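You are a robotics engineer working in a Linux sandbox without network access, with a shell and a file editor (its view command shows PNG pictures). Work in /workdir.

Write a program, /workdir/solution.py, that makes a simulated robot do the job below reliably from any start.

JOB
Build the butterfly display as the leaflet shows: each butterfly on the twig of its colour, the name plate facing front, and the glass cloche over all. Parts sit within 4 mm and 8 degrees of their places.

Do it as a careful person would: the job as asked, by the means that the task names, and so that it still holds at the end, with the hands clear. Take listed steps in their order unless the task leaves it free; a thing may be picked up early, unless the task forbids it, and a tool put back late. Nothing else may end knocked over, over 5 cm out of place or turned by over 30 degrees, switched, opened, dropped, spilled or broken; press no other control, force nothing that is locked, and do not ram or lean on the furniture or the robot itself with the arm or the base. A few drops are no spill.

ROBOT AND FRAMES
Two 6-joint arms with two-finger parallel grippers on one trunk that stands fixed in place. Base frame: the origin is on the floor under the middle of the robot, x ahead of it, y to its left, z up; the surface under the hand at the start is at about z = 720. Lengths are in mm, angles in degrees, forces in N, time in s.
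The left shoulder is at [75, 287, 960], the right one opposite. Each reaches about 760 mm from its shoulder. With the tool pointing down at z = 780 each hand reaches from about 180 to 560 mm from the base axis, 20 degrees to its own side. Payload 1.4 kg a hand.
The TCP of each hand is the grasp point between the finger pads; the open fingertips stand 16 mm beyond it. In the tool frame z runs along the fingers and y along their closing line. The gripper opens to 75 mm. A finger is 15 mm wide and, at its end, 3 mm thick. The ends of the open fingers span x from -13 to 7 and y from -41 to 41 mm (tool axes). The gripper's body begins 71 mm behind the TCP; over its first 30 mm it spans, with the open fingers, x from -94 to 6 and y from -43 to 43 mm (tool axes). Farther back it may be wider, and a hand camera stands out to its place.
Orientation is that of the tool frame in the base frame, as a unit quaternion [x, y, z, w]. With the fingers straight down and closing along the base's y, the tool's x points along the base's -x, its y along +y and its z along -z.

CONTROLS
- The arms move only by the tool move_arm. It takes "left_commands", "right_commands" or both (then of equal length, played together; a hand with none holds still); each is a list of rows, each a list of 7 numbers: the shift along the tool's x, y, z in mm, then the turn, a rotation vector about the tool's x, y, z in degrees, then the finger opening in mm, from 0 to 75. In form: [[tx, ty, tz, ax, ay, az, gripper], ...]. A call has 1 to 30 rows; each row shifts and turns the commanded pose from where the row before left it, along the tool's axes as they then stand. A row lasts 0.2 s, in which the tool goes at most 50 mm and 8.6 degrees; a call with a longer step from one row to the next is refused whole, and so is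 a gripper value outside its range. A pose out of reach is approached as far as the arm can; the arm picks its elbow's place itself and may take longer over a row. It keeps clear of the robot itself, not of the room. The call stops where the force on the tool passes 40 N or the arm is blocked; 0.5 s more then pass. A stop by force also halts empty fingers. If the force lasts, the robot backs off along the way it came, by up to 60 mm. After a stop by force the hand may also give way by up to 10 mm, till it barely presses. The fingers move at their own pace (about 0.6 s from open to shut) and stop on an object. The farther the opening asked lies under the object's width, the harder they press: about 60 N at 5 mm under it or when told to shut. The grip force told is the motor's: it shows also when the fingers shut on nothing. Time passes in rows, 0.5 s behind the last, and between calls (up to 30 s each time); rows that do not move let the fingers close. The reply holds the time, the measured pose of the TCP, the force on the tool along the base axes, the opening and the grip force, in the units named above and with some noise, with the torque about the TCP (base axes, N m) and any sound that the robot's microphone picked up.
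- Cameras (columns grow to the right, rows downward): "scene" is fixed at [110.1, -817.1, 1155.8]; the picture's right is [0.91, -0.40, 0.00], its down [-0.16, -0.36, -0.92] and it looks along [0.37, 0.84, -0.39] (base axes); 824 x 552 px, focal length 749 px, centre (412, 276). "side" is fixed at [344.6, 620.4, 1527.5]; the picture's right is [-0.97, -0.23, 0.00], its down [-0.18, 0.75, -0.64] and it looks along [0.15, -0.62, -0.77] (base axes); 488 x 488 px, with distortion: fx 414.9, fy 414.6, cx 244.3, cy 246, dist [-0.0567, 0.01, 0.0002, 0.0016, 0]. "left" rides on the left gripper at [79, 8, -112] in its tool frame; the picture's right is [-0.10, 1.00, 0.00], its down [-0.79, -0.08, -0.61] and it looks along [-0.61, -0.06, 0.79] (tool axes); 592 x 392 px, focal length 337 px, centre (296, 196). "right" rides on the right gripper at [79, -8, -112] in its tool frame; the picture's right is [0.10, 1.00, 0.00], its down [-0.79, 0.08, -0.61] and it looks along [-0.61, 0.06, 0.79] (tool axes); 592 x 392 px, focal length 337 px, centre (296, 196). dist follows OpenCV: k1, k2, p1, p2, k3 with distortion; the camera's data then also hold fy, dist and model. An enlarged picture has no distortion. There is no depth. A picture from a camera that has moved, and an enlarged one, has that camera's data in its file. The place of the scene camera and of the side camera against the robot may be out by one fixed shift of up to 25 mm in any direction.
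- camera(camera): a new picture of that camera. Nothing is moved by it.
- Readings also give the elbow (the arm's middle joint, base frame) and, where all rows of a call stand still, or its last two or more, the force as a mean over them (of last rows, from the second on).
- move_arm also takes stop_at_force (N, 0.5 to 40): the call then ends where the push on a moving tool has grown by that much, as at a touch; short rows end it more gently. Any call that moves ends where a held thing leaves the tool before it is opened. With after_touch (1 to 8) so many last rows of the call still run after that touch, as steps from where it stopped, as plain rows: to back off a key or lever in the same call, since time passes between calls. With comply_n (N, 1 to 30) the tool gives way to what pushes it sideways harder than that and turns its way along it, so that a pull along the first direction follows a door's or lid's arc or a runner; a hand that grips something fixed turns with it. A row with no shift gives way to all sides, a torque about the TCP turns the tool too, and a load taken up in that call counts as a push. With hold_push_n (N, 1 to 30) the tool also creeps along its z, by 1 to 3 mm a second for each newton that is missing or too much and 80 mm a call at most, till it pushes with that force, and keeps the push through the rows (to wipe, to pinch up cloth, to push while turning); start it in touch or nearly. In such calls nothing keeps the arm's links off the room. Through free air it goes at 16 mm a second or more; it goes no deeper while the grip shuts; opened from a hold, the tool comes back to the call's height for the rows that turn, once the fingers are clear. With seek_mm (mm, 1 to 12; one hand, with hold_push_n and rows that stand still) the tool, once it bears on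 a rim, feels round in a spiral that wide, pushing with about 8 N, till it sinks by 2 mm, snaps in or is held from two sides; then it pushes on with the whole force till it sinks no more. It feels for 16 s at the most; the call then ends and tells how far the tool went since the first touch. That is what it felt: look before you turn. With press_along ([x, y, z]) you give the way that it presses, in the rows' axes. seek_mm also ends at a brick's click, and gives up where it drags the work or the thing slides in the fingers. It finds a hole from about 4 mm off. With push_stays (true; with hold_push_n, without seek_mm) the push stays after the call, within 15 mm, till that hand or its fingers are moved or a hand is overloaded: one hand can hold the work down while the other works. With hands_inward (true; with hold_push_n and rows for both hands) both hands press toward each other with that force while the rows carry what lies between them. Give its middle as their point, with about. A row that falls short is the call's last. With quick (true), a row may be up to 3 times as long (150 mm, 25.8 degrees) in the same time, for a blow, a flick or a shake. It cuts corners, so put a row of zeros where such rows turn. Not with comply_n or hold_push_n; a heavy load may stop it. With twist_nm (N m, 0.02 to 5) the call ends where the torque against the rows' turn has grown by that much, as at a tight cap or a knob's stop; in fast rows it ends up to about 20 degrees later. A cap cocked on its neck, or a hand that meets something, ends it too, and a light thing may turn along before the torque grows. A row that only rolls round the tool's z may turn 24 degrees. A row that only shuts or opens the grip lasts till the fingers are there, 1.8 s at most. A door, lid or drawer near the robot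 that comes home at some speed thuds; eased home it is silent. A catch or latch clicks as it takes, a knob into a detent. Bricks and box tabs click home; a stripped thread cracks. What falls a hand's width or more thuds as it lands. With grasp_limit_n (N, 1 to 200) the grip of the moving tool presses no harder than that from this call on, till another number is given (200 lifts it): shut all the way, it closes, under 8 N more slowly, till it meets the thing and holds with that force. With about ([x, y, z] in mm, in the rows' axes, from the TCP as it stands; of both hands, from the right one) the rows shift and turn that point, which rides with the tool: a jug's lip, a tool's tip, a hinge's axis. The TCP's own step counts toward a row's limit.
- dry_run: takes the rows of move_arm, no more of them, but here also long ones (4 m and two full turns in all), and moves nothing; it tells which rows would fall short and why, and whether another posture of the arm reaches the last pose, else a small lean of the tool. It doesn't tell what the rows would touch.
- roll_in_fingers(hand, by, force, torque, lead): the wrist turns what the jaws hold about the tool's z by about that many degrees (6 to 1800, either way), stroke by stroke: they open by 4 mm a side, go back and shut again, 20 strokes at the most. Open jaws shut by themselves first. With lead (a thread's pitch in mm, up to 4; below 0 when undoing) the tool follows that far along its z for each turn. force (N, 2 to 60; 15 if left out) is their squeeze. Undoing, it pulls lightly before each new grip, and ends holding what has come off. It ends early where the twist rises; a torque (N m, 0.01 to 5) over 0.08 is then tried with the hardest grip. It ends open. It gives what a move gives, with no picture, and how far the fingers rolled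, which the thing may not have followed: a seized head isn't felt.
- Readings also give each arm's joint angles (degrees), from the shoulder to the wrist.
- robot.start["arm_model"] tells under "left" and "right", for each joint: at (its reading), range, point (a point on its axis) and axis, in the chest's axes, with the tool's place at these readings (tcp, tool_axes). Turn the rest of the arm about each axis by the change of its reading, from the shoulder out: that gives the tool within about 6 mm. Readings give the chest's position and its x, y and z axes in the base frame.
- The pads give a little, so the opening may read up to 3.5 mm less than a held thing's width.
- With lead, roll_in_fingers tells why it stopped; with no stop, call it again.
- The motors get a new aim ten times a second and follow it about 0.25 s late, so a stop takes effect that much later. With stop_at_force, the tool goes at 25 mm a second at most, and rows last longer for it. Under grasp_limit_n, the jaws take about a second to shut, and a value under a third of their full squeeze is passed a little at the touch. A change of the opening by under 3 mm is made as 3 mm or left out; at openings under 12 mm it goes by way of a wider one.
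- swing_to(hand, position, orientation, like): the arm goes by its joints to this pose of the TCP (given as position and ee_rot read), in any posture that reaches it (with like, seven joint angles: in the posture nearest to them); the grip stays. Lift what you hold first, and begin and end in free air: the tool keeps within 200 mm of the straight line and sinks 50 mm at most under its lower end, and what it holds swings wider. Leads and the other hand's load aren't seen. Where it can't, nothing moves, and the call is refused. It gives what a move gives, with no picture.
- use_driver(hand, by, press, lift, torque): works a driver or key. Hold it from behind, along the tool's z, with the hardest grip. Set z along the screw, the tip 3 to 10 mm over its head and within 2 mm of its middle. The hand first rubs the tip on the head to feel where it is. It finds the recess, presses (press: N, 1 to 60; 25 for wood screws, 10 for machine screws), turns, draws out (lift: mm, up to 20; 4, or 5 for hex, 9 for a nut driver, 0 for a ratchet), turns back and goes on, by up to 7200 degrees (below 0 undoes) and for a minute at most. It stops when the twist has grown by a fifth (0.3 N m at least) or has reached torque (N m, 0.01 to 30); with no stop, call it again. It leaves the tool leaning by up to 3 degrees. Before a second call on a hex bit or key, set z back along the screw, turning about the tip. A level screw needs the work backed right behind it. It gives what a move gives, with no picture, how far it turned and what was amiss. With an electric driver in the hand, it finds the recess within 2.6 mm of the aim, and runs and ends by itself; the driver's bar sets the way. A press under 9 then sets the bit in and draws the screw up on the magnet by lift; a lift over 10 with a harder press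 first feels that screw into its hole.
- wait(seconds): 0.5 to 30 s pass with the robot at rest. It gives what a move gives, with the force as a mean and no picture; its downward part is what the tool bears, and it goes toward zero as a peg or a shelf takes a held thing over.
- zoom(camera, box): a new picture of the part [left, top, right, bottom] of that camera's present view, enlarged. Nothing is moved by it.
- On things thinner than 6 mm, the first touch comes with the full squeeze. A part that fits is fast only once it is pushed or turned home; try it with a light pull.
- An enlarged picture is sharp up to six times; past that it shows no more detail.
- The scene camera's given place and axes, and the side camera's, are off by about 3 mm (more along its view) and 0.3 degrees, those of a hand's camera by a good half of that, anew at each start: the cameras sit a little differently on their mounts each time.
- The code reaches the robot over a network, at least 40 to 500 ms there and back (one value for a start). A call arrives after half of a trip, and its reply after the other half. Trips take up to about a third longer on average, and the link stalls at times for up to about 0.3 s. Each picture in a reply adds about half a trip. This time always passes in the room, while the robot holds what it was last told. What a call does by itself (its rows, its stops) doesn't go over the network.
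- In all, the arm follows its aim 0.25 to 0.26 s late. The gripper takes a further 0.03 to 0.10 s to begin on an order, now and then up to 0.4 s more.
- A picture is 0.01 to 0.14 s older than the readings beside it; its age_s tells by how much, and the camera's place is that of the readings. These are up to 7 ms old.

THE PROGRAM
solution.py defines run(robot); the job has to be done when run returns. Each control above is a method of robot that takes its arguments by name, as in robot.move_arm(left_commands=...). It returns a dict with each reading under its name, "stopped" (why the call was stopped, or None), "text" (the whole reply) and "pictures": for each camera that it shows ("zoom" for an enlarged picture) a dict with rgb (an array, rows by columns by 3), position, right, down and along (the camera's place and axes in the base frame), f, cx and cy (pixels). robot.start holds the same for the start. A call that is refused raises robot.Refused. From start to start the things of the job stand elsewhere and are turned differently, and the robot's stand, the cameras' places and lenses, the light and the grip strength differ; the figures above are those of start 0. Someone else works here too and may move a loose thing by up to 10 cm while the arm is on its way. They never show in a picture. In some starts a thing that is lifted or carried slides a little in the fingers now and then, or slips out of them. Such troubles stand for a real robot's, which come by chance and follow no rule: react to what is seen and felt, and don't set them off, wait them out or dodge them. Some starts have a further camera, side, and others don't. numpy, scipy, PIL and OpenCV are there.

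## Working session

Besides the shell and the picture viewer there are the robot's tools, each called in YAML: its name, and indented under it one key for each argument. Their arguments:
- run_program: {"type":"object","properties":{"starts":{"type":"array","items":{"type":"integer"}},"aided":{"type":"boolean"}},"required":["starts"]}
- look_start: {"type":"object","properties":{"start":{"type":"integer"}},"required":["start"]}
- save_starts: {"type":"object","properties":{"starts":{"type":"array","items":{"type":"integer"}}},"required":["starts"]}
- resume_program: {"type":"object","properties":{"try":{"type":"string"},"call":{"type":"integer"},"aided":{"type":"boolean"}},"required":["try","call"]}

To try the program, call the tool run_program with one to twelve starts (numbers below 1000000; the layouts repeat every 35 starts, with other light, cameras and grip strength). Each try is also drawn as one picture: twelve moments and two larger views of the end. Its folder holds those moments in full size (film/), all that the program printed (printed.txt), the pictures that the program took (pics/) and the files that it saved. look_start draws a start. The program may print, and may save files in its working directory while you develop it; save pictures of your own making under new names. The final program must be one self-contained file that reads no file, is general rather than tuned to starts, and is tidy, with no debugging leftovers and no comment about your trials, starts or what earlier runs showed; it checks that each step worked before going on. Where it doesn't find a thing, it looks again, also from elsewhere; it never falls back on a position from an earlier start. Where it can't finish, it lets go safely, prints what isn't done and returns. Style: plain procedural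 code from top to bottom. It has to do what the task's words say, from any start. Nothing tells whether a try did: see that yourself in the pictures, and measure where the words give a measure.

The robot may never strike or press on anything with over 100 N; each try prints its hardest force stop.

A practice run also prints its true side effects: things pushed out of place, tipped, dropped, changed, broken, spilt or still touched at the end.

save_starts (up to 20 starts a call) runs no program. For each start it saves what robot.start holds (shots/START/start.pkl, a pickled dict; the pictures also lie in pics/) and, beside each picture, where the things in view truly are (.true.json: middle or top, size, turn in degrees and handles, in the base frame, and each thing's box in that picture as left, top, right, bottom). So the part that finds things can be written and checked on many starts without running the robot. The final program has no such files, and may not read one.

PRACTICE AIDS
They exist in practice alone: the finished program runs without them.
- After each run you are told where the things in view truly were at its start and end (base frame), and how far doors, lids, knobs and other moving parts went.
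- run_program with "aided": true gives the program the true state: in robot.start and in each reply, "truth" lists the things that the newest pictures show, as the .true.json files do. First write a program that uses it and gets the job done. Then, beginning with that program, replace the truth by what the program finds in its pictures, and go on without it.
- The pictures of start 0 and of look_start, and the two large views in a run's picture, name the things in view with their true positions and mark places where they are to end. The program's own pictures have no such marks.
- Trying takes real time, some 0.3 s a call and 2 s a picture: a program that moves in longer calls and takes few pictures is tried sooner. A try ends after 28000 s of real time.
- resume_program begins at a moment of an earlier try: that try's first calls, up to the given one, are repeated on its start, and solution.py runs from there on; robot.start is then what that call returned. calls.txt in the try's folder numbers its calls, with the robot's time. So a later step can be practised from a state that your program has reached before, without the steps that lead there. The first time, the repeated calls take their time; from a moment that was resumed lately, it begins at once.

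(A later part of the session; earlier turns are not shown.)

View /workdir/runs/002_start0/pics/001_zoom.png

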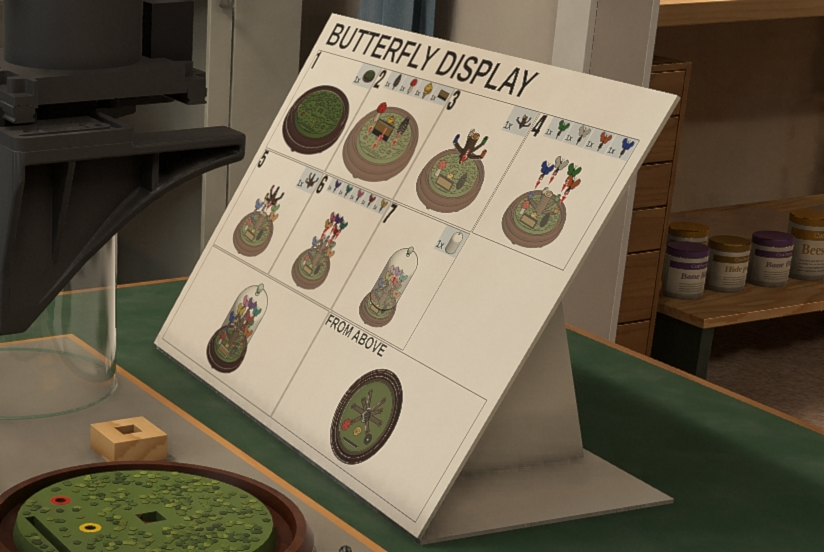

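View /workdir/runs/002_start0/pics/002_zoom.png

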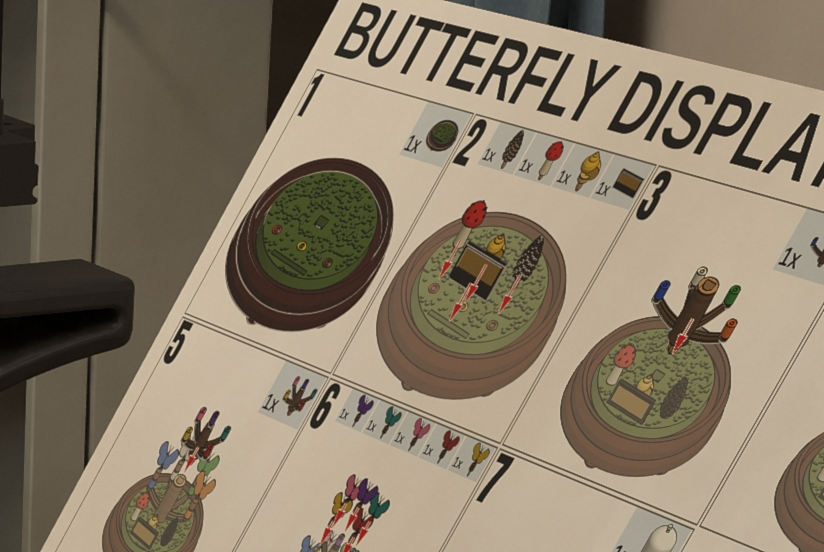

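View /workdir/runs/002_start0/pics/003_zoom.png

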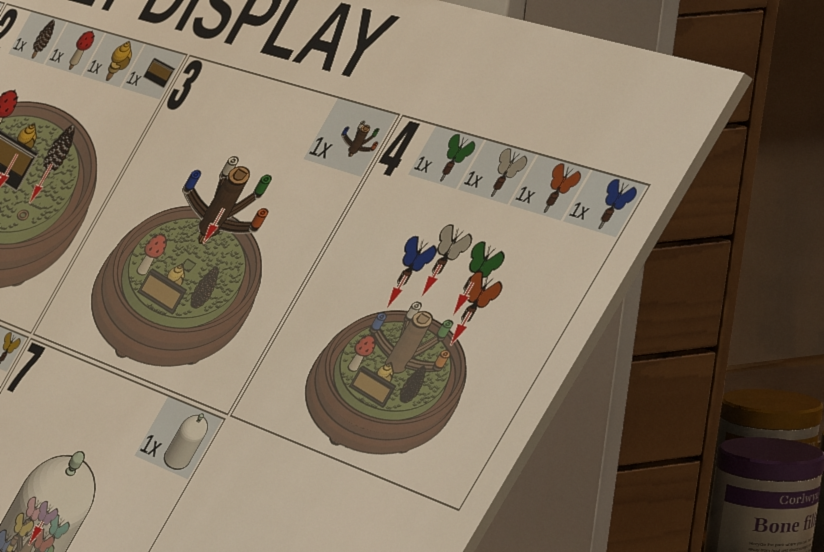

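View /workdir/runs/002_start0/pics/004_zoom.png

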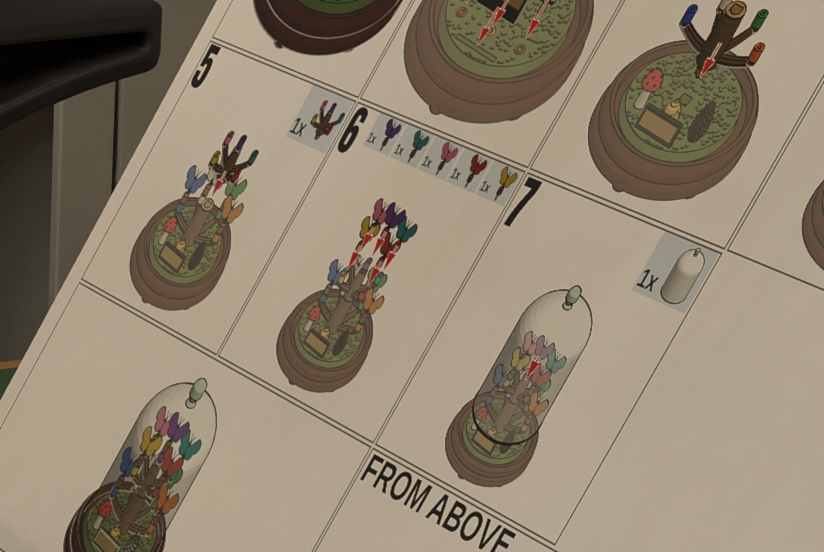

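View /workdir/runs/002_start0/pics/005_zoom.png

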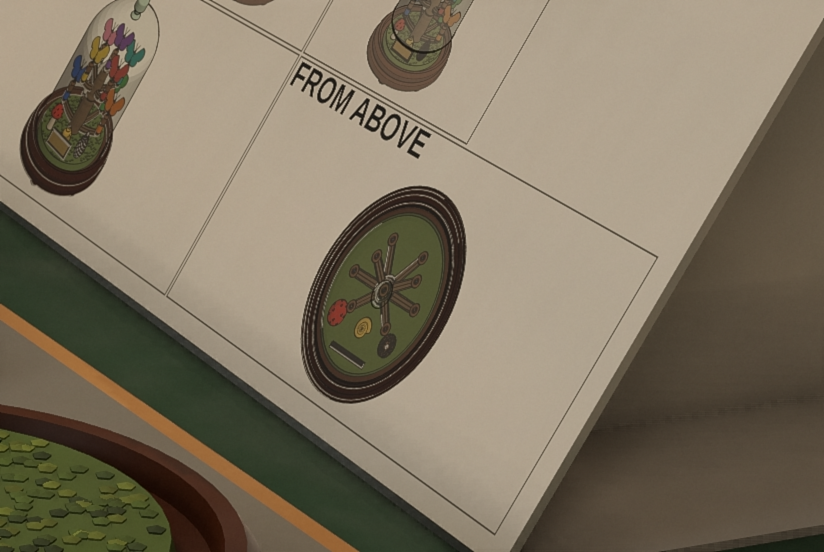

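View /workdir/runs/002_start0/film.png

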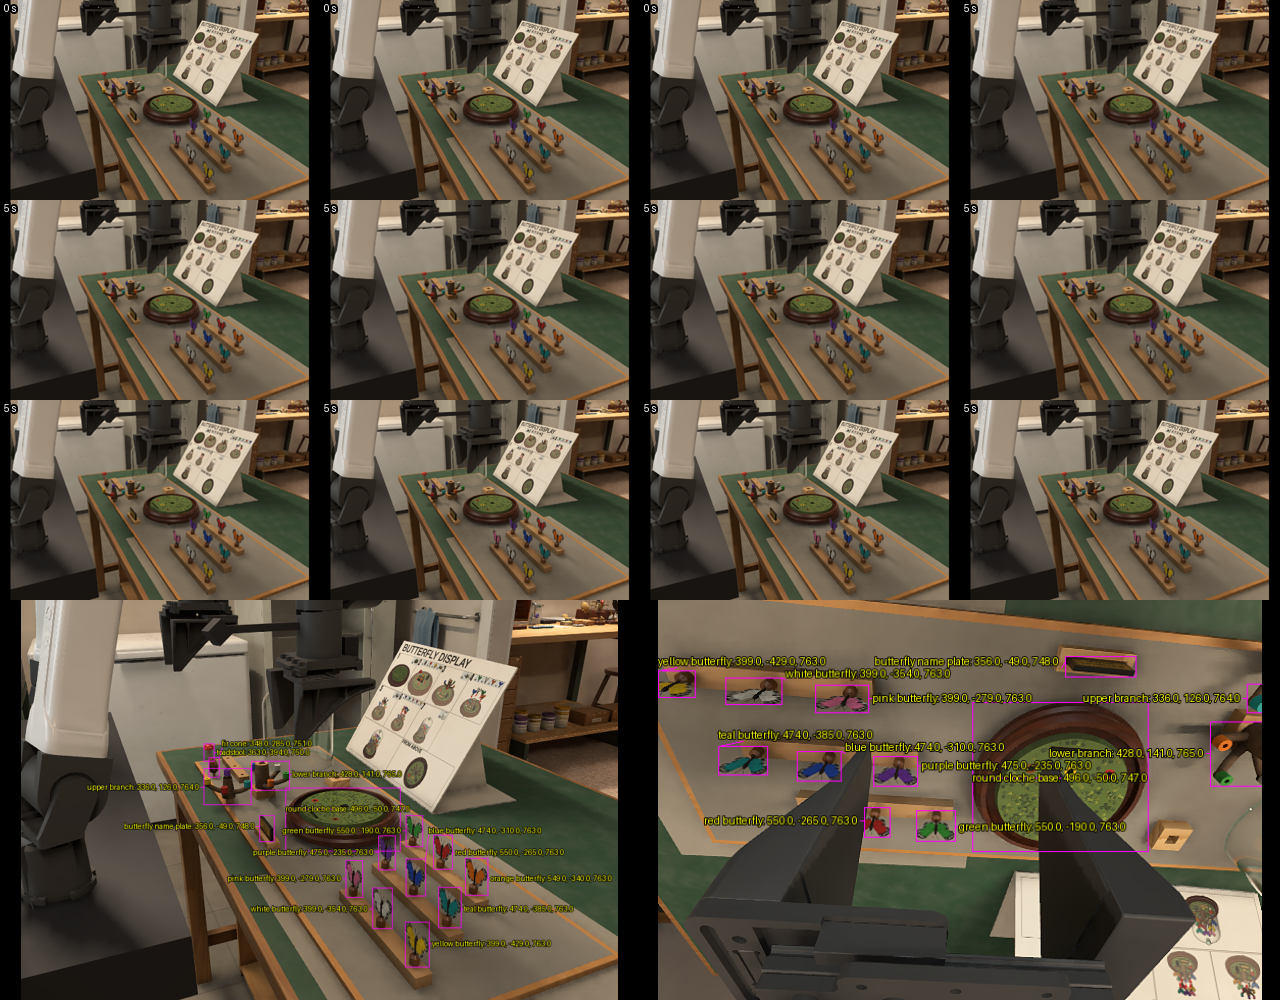

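View /workdir/runs/002_start0/pics/007_zoom.png

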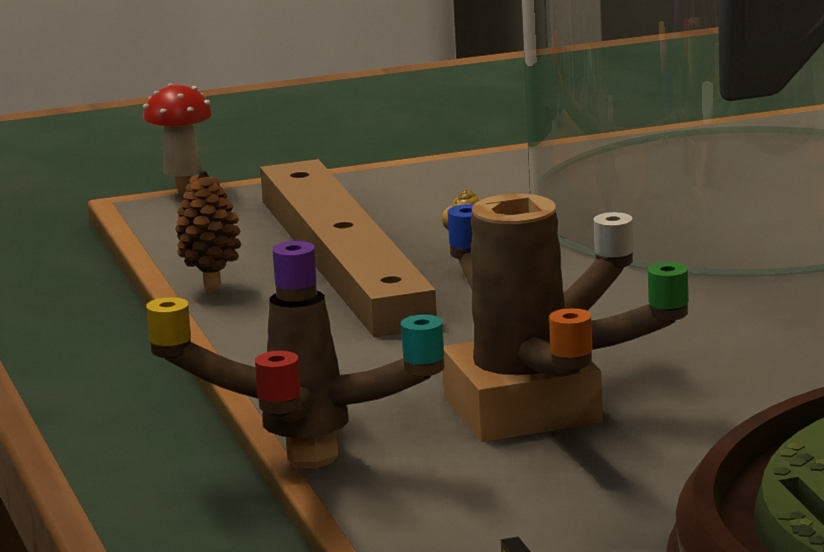

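View /workdir/runs/002_start0/pics/008_zoom.png

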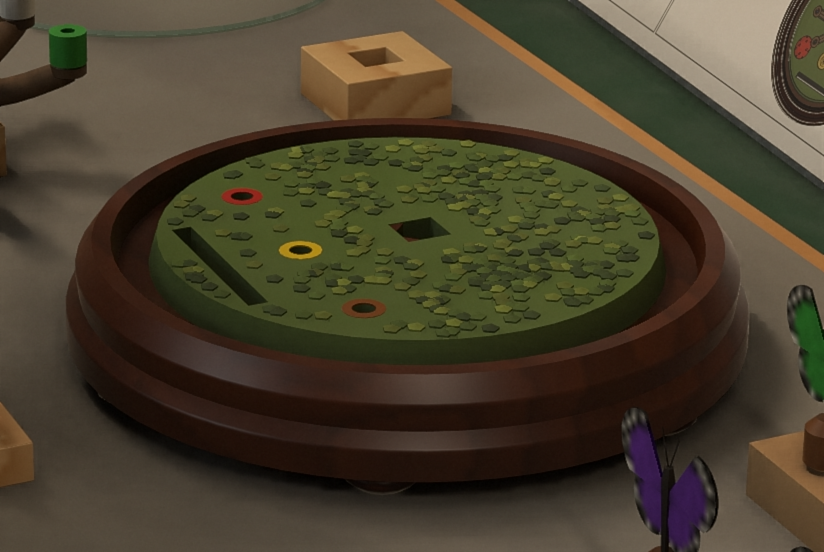

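View /workdir/runs/002_start0/pics/009_zoom.png

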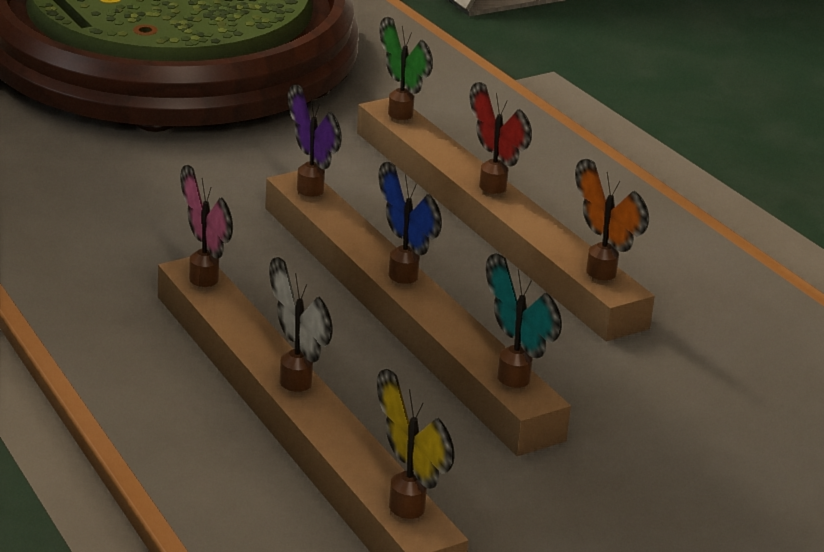

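View /workdir/runs/002_start0/pics/011_zoom.png

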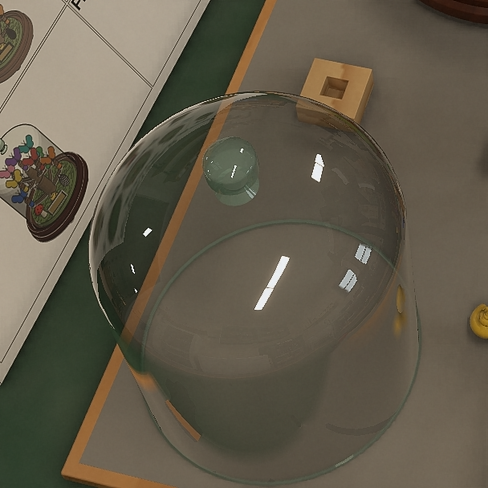

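View /workdir/runs/002_start0/pics/012_zoom.png

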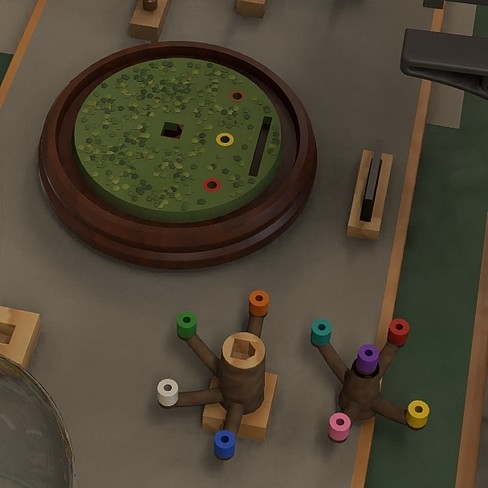

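View /workdir/runs/002_start0/pics/013_zoom.png

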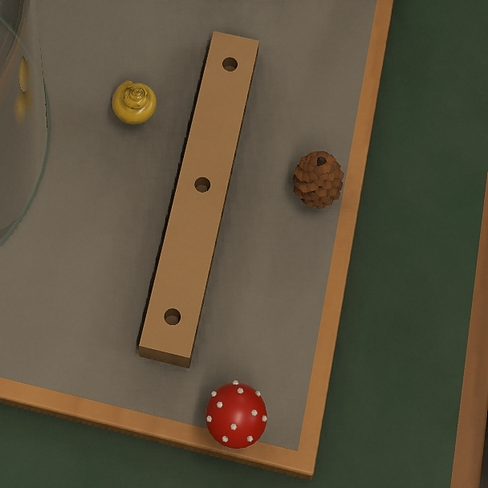

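```bash
cd /workdir; cat > t.py <<'E'
import json,glob,pickle
for s in range(20):
    d=pickle.load(open(f'shots/{s}/start.pkl','rb'))
    th={}
    for f in glob.glob(f'shots/{s}/pics/*.true.json'):
        for t in json.load(open(f))['things']: th[t['name']]=t
    print(s,list(d['pictures']),d['chest position'],d['left_position'],d['right_position'],{k:(v['rgb'].shape[:2],round(v['f'])) for k,v in d['pictures'].items()}, d['pictures']['scene']['position'])
    print('   ','; '.join(f"{n.replace(' butterfly','')} {[int(c) for c in t['centre']]} {int(t['yaw'])}" + (f" T{t['tilt']}" if t['tilt'] else '') for n,t in sorted(th.items())))
E
python3 t.py
```

```text
0 ['scene', 'right', 'left', 'side'] [-0.0, -0.1, 960.2] [255.9, 90.4, 1014.1] [348.6, -184.0, 960.5] {'scene': ((552, 824), 749), 'right': ((392, 592), 337), 'left': ((392, 592), 337), 'side': ((488, 488), 415)} [ 110.1 -817.1 1155.8]
    blue [474, -310, 763] -90; butterfly name plate [356, -49, 748] -90; fir cone [348, 285, 751] 143; green [550, -190, 763] -90; lower branch [428, 141, 765] -90; orange [549, -340, 763] -90; pink [399, -279, 763] -90; purple [475, -235, 763] -90; red [550, -265, 763] -90; round cloche base [496, -50, 747] -90; snail shell [435, 267, 744] -57; teal [474, -385, 763] -90; toadstool [363, 394, 750] -180; upper branch [336, 126, 764] -72; white [399, -354, 763] -90; yellow [399, -429, 763] -90
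1 ['scene', 'right', 'left', 'side'] [-0.0, 0.0, 960.0] [326.0, 80.2, 960.7] [222.4, -507.0, 990.8] {'scene': ((552, 824), 688), 'right': ((392, 592), 337), 'left': ((392, 592), 337), 'side': ((488, 488), 423)} [ 289.4 -924.4 1265.3]
    blue [506, -364, 763] -89; butterfly name plate [383, -106, 748] -89; fir cone [374, 309, 751] -114; green [580, -243, 763] -89; lower branch [529, 69, 748] -95 T36; orange [582, -393, 763] -89; pink [431, -335, 763] -89; purple [505, -289, 763] -89; red [581, -318, 763] -89; round cloche base [523, -104, 747] -89; snail shell [448, 162, 744] 126; teal [507, -439, 763] -89; toadstool [375, 246, 750] 94; upper branch [637, 86, 764] 137; white [432, -410, 763] -89; yellow [433, -485, 763] -89
2 ['scene', 'right', 'left', 'side'] [0.1, -0.1, 960.1] [284.0, 430.6, 960.0] [236.6, -495.1, 960.5] {'scene': ((552, 824), 758), 'right': ((392, 592), 337), 'left': ((392, 592), 337), 'side': ((488, 488), 576)} [-105.4 -761.6 1094.7]
    blue [499, -350, 763] -89; butterfly name plate [372, -94, 748] -89; fir cone [380, 194, 751] 5; green [571, -229, 763] -89; lower branch [439, 98, 765] -89; orange [575, -379, 763] -89; pink [423, -322, 763] -89; purple [497, -275, 763] -89; red [573, -304, 763] -89; round cloche base [512, -90, 747] -89; snail shell [436, 367, 735] 30; teal [501, -425, 763] -89; toadstool [436, 250, 738] -101 T76; upper branch [633, 88, 764] -171; white [425, -397, 763] -89; yellow [427, -472, 763] -89
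3 ['scene', 'right', 'left', 'side'] [0.1, -0.1, 960.0] [303.2, 139.6, 960.7] [268.4, -457.6, 958.8] {'scene': ((552, 824), 738), 'right': ((392, 592), 337), 'left': ((392, 592), 337), 'side': ((488, 488), 446)} [ 403.2 -888.8 1174. ]
    blue [502, -260, 763] -90; butterfly name plate [382, 0, 748] -90; fir cone [394, 458, 742] -117; green [577, -140, 763] -90; lower branch [453, 190, 765] -90; orange [577, -290, 763] -90; pink [427, -230, 763] -90; purple [502, -185, 763] -90; red [577, -215, 763] -90; round cloche base [522, 0, 747] -90; snail shell [505, 465, 735] -18; teal [502, -335, 763] -90; toadstool [382, 328, 750] -58; upper branch [594, 180, 768] -90; white [427, -305, 763] -90; yellow [427, -380, 763] -90
4 ['scene', 'right', 'left', 'side'] [-0.0, -0.1, 959.9] [315.8, 111.8, 960.9] [337.3, -207.1, 960.7] {'scene': ((552, 824), 758), 'right': ((392, 592), 337), 'left': ((392, 592), 337), 'side': ((488, 488), 427)} [   16.4 -1149.7  1214.3]
    blue [449, -310, 763] -92; butterfly name plate [339, -45, 748] -92; fir cone [425, 340, 751] 113; green [528, -193, 763] -92; lower branch [417, 142, 765] -92; orange [522, -343, 763] -92; pink [375, -277, 763] -92; purple [451, -235, 763] -92; red [525, -268, 763] -92; round cloche base [479, -51, 747] -92; snail shell [451, 463, 731] 35 T90; teal [446, -385, 763] -92; toadstool [342, 269, 750] -174; upper branch [557, 126, 768] -92; white [372, -352, 763] -92; yellow [369, -427, 763] -92
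5 ['scene', 'right', 'left', 'side'] [0.0, 0.1, 960.1] [268.0, 457.6, 963.1] [257.0, -472.6, 960.0] {'scene': ((552, 824), 758), 'right': ((392, 592), 337), 'left': ((392, 592), 337), 'side': ((488, 488), 436)} [ -36.5 -783.7 1113.8]
    blue [502, -260, 763] -90; butterfly name plate [382, 0, 748] -90; fir cone [478, 480, 742] 51; green [577, -140, 763] -90; lower branch [453, 190, 765] -90; orange [577, -290, 763] -90; pink [427, -230, 763] -90; purple [502, -185, 763] -90; red [577, -215, 763] -90; round cloche base [522, 0, 747] -90; snail shell [530, 216, 744] -84; teal [502, -335, 763] -90; toadstool [449, 378, 750] 149; upper branch [594, 180, 768] -90; white [427, -305, 763] -90; yellow [427, -380, 763] -90
6 ['scene', 'right', 'left', 'side'] [0.0, -0.1, 960.0] [348.6, 185.1, 960.8] [275.7, -441.5, 994.9] {'scene': ((552, 824), 758), 'right': ((392, 592), 337), 'left': ((392, 592), 337), 'side': ((488, 488), 455)} [-161.6 1181.4 1164.2]
    blue [502, -210, 763] -90; butterfly name plate [382, 50, 748] -90; fir cone [453, 532, 742] -151; green [577, -90, 763] -90; lower branch [480, 218, 754] 174 T35; orange [577, -240, 763] -90; pink [427, -180, 763] -90; purple [502, -135, 763] -90; red [577, -165, 763] -90; round cloche base [522, 50, 747] -90; snail shell [371, 370, 744] -114; teal [502, -285, 763] -90; toadstool [464, 381, 750] -7; upper branch [594, 230, 768] -90; white [427, -255, 763] -90; yellow [427, -330, 763] -90
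7 ['scene', 'right', 'left', 'side'] [0.1, -0.0, 960.2] [269.0, 41.0, 961.7] [359.2, -315.9, 960.9] {'scene': ((552, 824), 697), 'right': ((392, 592), 337), 'left': ((392, 592), 337), 'side': ((488, 488), 523)} [ 297.4  820.9 1086.1]
    blue [400, -419, 763] -90; butterfly name plate [279, -159, 748] -90; fir cone [275, 128, 751] -44; green [475, -299, 763] -90; lower branch [350, 31, 765] -90; orange [476, -449, 763] -90; pink [325, -389, 763] -90; purple [400, -344, 763] -90; red [475, -374, 763] -90; round cloche base [419, -159, 747] -90; snail shell [342, 322, 735] -71; teal [401, -494, 763] -90; toadstool [280, 246, 750] -147; upper branch [439, 47, 764] 122; white [326, -464, 763] -90; yellow [326, -539, 763] -90
8 ['scene', 'right', 'left', 'side'] [-0.1, -0.1, 960.2] [268.2, 47.9, 961.9] [239.8, -492.1, 960.2] {'scene': ((552, 824), 721), 'right': ((392, 592), 337), 'left': ((392, 592), 337), 'side': ((488, 488), 441)} [ 539.6 -907.7 1228.7]
    blue [447, -319, 763] -89; butterfly name plate [324, -61, 748] -89; fir cone [362, 417, 742] 171; green [521, -198, 763] -89; lower branch [269, 116, 741] 113 T52; orange [523, -348, 763] -89; pink [372, -290, 763] -89; purple [446, -244, 763] -89; red [522, -273, 763] -89; round cloche base [464, -59, 747] -89; snail shell [406, 284, 744] 8; teal [449, -394, 763] -89; toadstool [464, 411, 741] 143; upper branch [503, 124, 764] 131; white [373, -365, 763] -89; yellow [374, -440, 763] -89
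9 ['scene', 'right', 'left', 'side'] [-0.1, -0.0, 959.9] [273.3, 6.6, 961.6] [331.3, -344.2, 961.2] {'scene': ((552, 824), 673), 'right': ((392, 592), 337), 'left': ((392, 592), 337), 'side': ((488, 488), 612)} [ 152.4  799.9 1231.9]
    blue [410, -418, 763] -90; butterfly name plate [291, -158, 748] -90; fir cone [299, 275, 751] 70; green [485, -298, 763] -90; lower branch [362, 32, 765] -90; orange [485, -448, 763] -90; pink [335, -388, 763] -90; purple [410, -343, 763] -90; red [485, -373, 763] -90; round cloche base [431, -158, 747] -90; snail shell [340, 325, 735] 58; teal [410, -493, 763] -90; toadstool [369, 148, 750] -90; upper branch [470, 27, 764] -90; white [335, -463, 763] -90; yellow [335, -538, 763] -90
10 ['scene', 'right', 'left', 'side'] [-0.1, 0.2, 960.0] [305.3, 131.9, 961.1] [267.3, -456.4, 958.3] {'scene': ((552, 824), 683), 'right': ((392, 592), 337), 'left': ((392, 592), 337), 'side': ((488, 488), 511)} [  80.1  870.  1180.4]
    blue [502, -260, 763] -90; butterfly name plate [382, 0, 748] -90; fir cone [408, 473, 742] 39; green [577, -140, 763] -90; lower branch [490, 177, 754] 149 T35; orange [577, -290, 763] -90; pink [427, -230, 763] -90; purple [502, -185, 763] -90; red [577, -215, 763] -90; round cloche base [522, 0, 747] -90; snail shell [484, 465, 735] 51; teal [502, -335, 763] -90; toadstool [371, 297, 750] 171; upper branch [594, 180, 768] -90; white [427, -305, 763] -90; yellow [427, -380, 763] -90
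11 ['scene', 'right', 'left', 'side'] [-0.1, 0.1, 960.1] [306.4, 132.7, 991.5] [333.5, -211.3, 990.3] {'scene': ((552, 824), 758), 'right': ((392, 592), 337), 'left': ((392, 592), 337), 'side': ((488, 488), 398)} [   17.9 -1180.5  1156.7]
    blue [452, -308, 763] -91; butterfly name plate [337, -46, 748] -91; fir cone [489, 173, 751] -105; green [530, -190, 763] -91; lower branch [318, 119, 746] 145 T43; orange [527, -340, 763] -91; pink [378, -277, 763] -91; purple [454, -233, 763] -91; red [528, -265, 763] -91; round cloche base [477, -49, 747] -91; snail shell [388, 392, 744] 78; teal [451, -383, 763] -91; toadstool [282, 268, 740] 41 T156; upper branch [600, 137, 764] -125; white [377, -352, 763] -91; yellow [375, -427, 763] -91
12 ['scene', 'right', 'left', 'side'] [-0.3, -0.2, 960.2] [282.7, 434.2, 998.4] [238.5, -488.6, 1007.8] {'scene': ((552, 824), 695), 'right': ((392, 592), 337), 'left': ((392, 592), 337), 'side': ((488, 488), 585)} [ 665.8 -842.4 1294.4]
    blue [498, -320, 763] -90; butterfly name plate [378, -60, 748] -90; fir cone [474, 427, 742] -4; green [573, -200, 763] -90; lower branch [376, 158, 754] 20 T36; orange [573, -350, 763] -90; pink [423, -290, 763] -90; purple [498, -245, 763] -90; red [573, -275, 763] -90; round cloche base [518, -60, 747] -90; snail shell [374, 225, 744] 38; teal [498, -395, 763] -90; toadstool [379, 355, 750] 12; upper branch [537, 133, 764] 36; white [423, -365, 763] -90; yellow [423, -440, 763] -90
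13 ['scene', 'right', 'left', 'side'] [-0.1, -0.1, 960.0] [270.7, 40.0, 961.9] [223.4, -503.6, 962.4] {'scene': ((552, 824), 735), 'right': ((392, 592), 337), 'left': ((392, 592), 337), 'side': ((488, 488), 579)} [ 292.3 -958.9 1068.4]
    blue [445, -361, 763] -90; butterfly name plate [326, -101, 748] -90; fir cone [331, 159, 751] -156; green [520, -242, 763] -90; lower branch [420, 66, 753] -179 T32; orange [520, -392, 763] -90; pink [370, -331, 763] -90; purple [445, -286, 763] -90; red [520, -317, 763] -90; round cloche base [466, -101, 747] -90; snail shell [326, 310, 744] -171; teal [445, -436, 763] -90; toadstool [480, 377, 741] -151; upper branch [603, 76, 755] 28 T50; white [370, -406, 763] -90; yellow [370, -481, 763] -90
14 ['scene', 'right', 'left', 'side'] [0.0, 0.1, 959.8] [271.1, 34.0, 961.5] [320.5, -230.0, 960.9] {'scene': ((552, 824), 758), 'right': ((392, 592), 337), 'left': ((392, 592), 337), 'side': ((488, 488), 584)} [ 117.  -896.7 1137.7]
    blue [402, -360, 763] -90; butterfly name plate [282, -100, 748] -90; fir cone [274, 125, 751] 148; green [477, -240, 763] -90; lower branch [353, 90, 765] -90; orange [477, -390, 763] -90; pink [327, -330, 763] -90; purple [402, -285, 763] -90; red [477, -315, 763] -90; round cloche base [422, -100, 747] -90; snail shell [349, 180, 744] -177; teal [402, -435, 763] -90; toadstool [326, 427, 729] -167 T76; upper branch [560, 96, 764] -104; white [327, -405, 763] -90; yellow [327, -480, 763] -90
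15 ['scene', 'right', 'left', 'side'] [0.0, -0.2, 960.0] [267.2, 54.0, 961.6] [216.7, -509.1, 960.2] {'scene': ((552, 824), 730), 'right': ((392, 592), 337), 'left': ((392, 592), 337), 'side': ((488, 488), 471)} [  36.2  709.  1060.4]
    blue [452, -360, 763] -90; butterfly name plate [332, -100, 748] -90; fir cone [418, 231, 739] -75 T90; green [527, -240, 763] -90; lower branch [417, 105, 754] 94 T35; orange [527, -390, 763] -90; pink [377, -330, 763] -90; purple [452, -285, 763] -90; red [527, -315, 763] -90; round cloche base [472, -100, 747] -90; snail shell [335, 209, 744] -10; teal [452, -435, 763] -90; toadstool [321, 289, 750] -163; upper branch [312, 103, 764] 95; white [377, -405, 763] -90; yellow [377, -480, 763] -90
16 ['scene', 'right', 'left', 'side'] [0.1, 0.1, 960.0] [274.4, 447.8, 958.6] [371.1, -190.8, 960.1] {'scene': ((552, 824), 758), 'right': ((392, 592), 337), 'left': ((392, 592), 337), 'side': ((488, 488), 462)} [  754.3 -1192.   1232.2]
    blue [458, -314, 763] -90; butterfly name plate [338, -54, 748] -90; fir cone [339, 406, 742] 27; green [533, -194, 763] -90; lower branch [409, 136, 765] -90; orange [533, -344, 763] -90; pink [383, -284, 763] -90; purple [458, -239, 763] -90; red [533, -269, 763] -90; round cloche base [478, -54, 747] -90; snail shell [376, 416, 735] -12; teal [458, -389, 763] -90; toadstool [338, 197, 750] 72; upper branch [550, 126, 768] -90; white [383, -359, 763] -90; yellow [383, -434, 763] -90
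17 ['scene', 'right', 'left', 'side'] [0.1, -0.1, 960.1] [319.1, 95.3, 961.2] [306.8, -129.6, 960.9] {'scene': ((552, 824), 758), 'right': ((392, 592), 337), 'left': ((392, 592), 337), 'side': ((488, 488), 415)} [   36.9 -1078.   1259. ]
    blue [502, -260, 763] -90; butterfly name plate [382, 0, 748] -90; fir cone [377, 342, 751] 20; green [577, -140, 763] -90; lower branch [387, 172, 750] -84 T33; orange [577, -290, 763] -90; pink [427, -230, 763] -90; purple [502, -185, 763] -90; red [577, -215, 763] -90; round cloche base [522, 0, 747] -90; snail shell [497, 208, 744] -55; teal [502, -335, 763] -90; toadstool [511, 484, 741] 115; upper branch [641, 180, 764] -131; white [427, -305, 763] -90; yellow [427, -380, 763] -90
18 ['scene', 'right', 'left', 'side'] [0.1, 0.1, 960.1] [274.3, 450.8, 958.3] [247.5, -474.3, 1008.7] {'scene': ((552, 824), 758), 'right': ((392, 592), 337), 'left': ((392, 592), 337), 'side': ((488, 488), 466)} [ -197.  -1077.4  1155.8]
    blue [547, -312, 763] -89; butterfly name plate [423, -54, 748] -89; fir cone [528, 423, 742] -108; green [620, -191, 763] -89; lower branch [564, 128, 759] -88 T92; orange [622, -341, 763] -89; pink [471, -283, 763] -89; purple [546, -237, 763] -89; red [621, -266, 763] -89; round cloche base [563, -52, 747] -89; snail shell [486, 306, 744] 79; teal [548, -387, 763] -89; toadstool [572, 417, 741] -112; upper branch [397, 227, 764] -87; white [472, -358, 763] -89; yellow [473, -433, 763] -89
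19 ['scene', 'right', 'left', 'side'] [-0.1, -0.2, 960.0] [316.2, 110.8, 960.7] [242.9, -489.1, 960.0] {'scene': ((552, 824), 758), 'right': ((392, 592), 337), 'left': ((392, 592), 337), 'side': ((488, 488), 457)} [ 363.  -962.8 1147.5]
    blue [444, -316, 763] -92; butterfly name plate [335, -51, 748] -92; fir cone [338, 253, 751] -90; green [524, -199, 763] -92; lower branch [414, 136, 765] -92; orange [518, -349, 763] -92; pink [371, -283, 763] -92; purple [447, -241, 763] -92; red [521, -274, 763] -92; round cloche base [475, -57, 747] -92; snail shell [427, 309, 744] 160; teal [441, -391, 763] -92; toadstool [351, 345, 750] -178; upper branch [555, 120, 768] -92; white [367, -358, 763] -92; yellow [364, -433, 763] -92
```

save_starts:
  starts: [20,21,22,23,24]

```text
shots/20: start.pkl, pics/000_scene.true.json, pics/000_right.true.json, pics/000_left.true.json, pics/000_side.true.json
shots/21: start.pkl, pics/000_scene.true.json, pics/000_right.true.json, pics/000_left.true.json, pics/000_side.true.json
shots/22: start.pkl, pics/000_scene.true.json, pics/000_right.true.json, pics/000_left.true.json, pics/000_side.true.json
shots/23: start.pkl, pics/000_scene.true.json, pics/000_right.true.json, pics/000_left.true.json, pics/000_side.true.json
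shots/24: start.pkl, pics/000_scene.true.json, pics/000_right.true.json, pics/000_left.true.json, pics/000_side.true.json
```

```bash
cd /workdir; mkdir -p v; cat > mont.py <<'E'
import sys,cv2,numpy as np
def mont(files,out,cols=3,w=None):
    ims=[cv2.imread(f) if isinstance(f,str) else f for f in files]
    if w: ims=[cv2.resize(i,(w,int(i.shape[0]*w/i.shape[1])),interpolation=cv2.INTER_AREA if i.shape[1]>w else cv2.INTER_CUBIC) for i in ims]
    H=max(i.shape[0] for i in ims);W=max(i.shape[1] for i in ims)
    rows=(len(ims)+cols-1)//cols
    o=np.zeros((rows*H,cols*W,3),np.uint8)
    for k,i in enumerate(ims):
        o[k//cols*H:k//cols*H+i.shape[0],k%cols*W:k%cols*W+i.shape[1]]=i
        if isinstance(files[k],str):
            lab=files[k].replace('/pics','').replace('.png','').split('/')[-2:]
            cv2.putText(o,'/'.join(lab),(k%cols*W+3,k//cols*H+14),0,0.45,(0,255,255),1)
    cv2.imwrite(out,o)
if __name__=='__main__':
    mont(sys.argv[4:],sys.argv[1],int(sys.argv[2]),int(sys.argv[3]) or None)
E
python3 mont.py v/a.png 4 0 shots/{1,2,3,4,5,6,7,8,9,10,11,12}/pics/000_side.png;  python3 mont.py v/b.png 3 600 shots/{1,2,3,4,5,6,7,8,9,10,11,12}/pics/000_scene.png; pip list 2>/dev/null; which gcc g++ cc
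```

```text
which: no gcc in (/usr/local/sbin:/usr/local/bin:/usr/sbin:/usr/bin:/sbin:/bin)
which: no g++ in (/usr/local/sbin:/usr/local/bin:/usr/sbin:/usr/bin:/sbin:/bin)
which: no cc in (/usr/local/sbin:/usr/local/bin:/usr/sbin:/usr/bin:/sbin:/bin)
```

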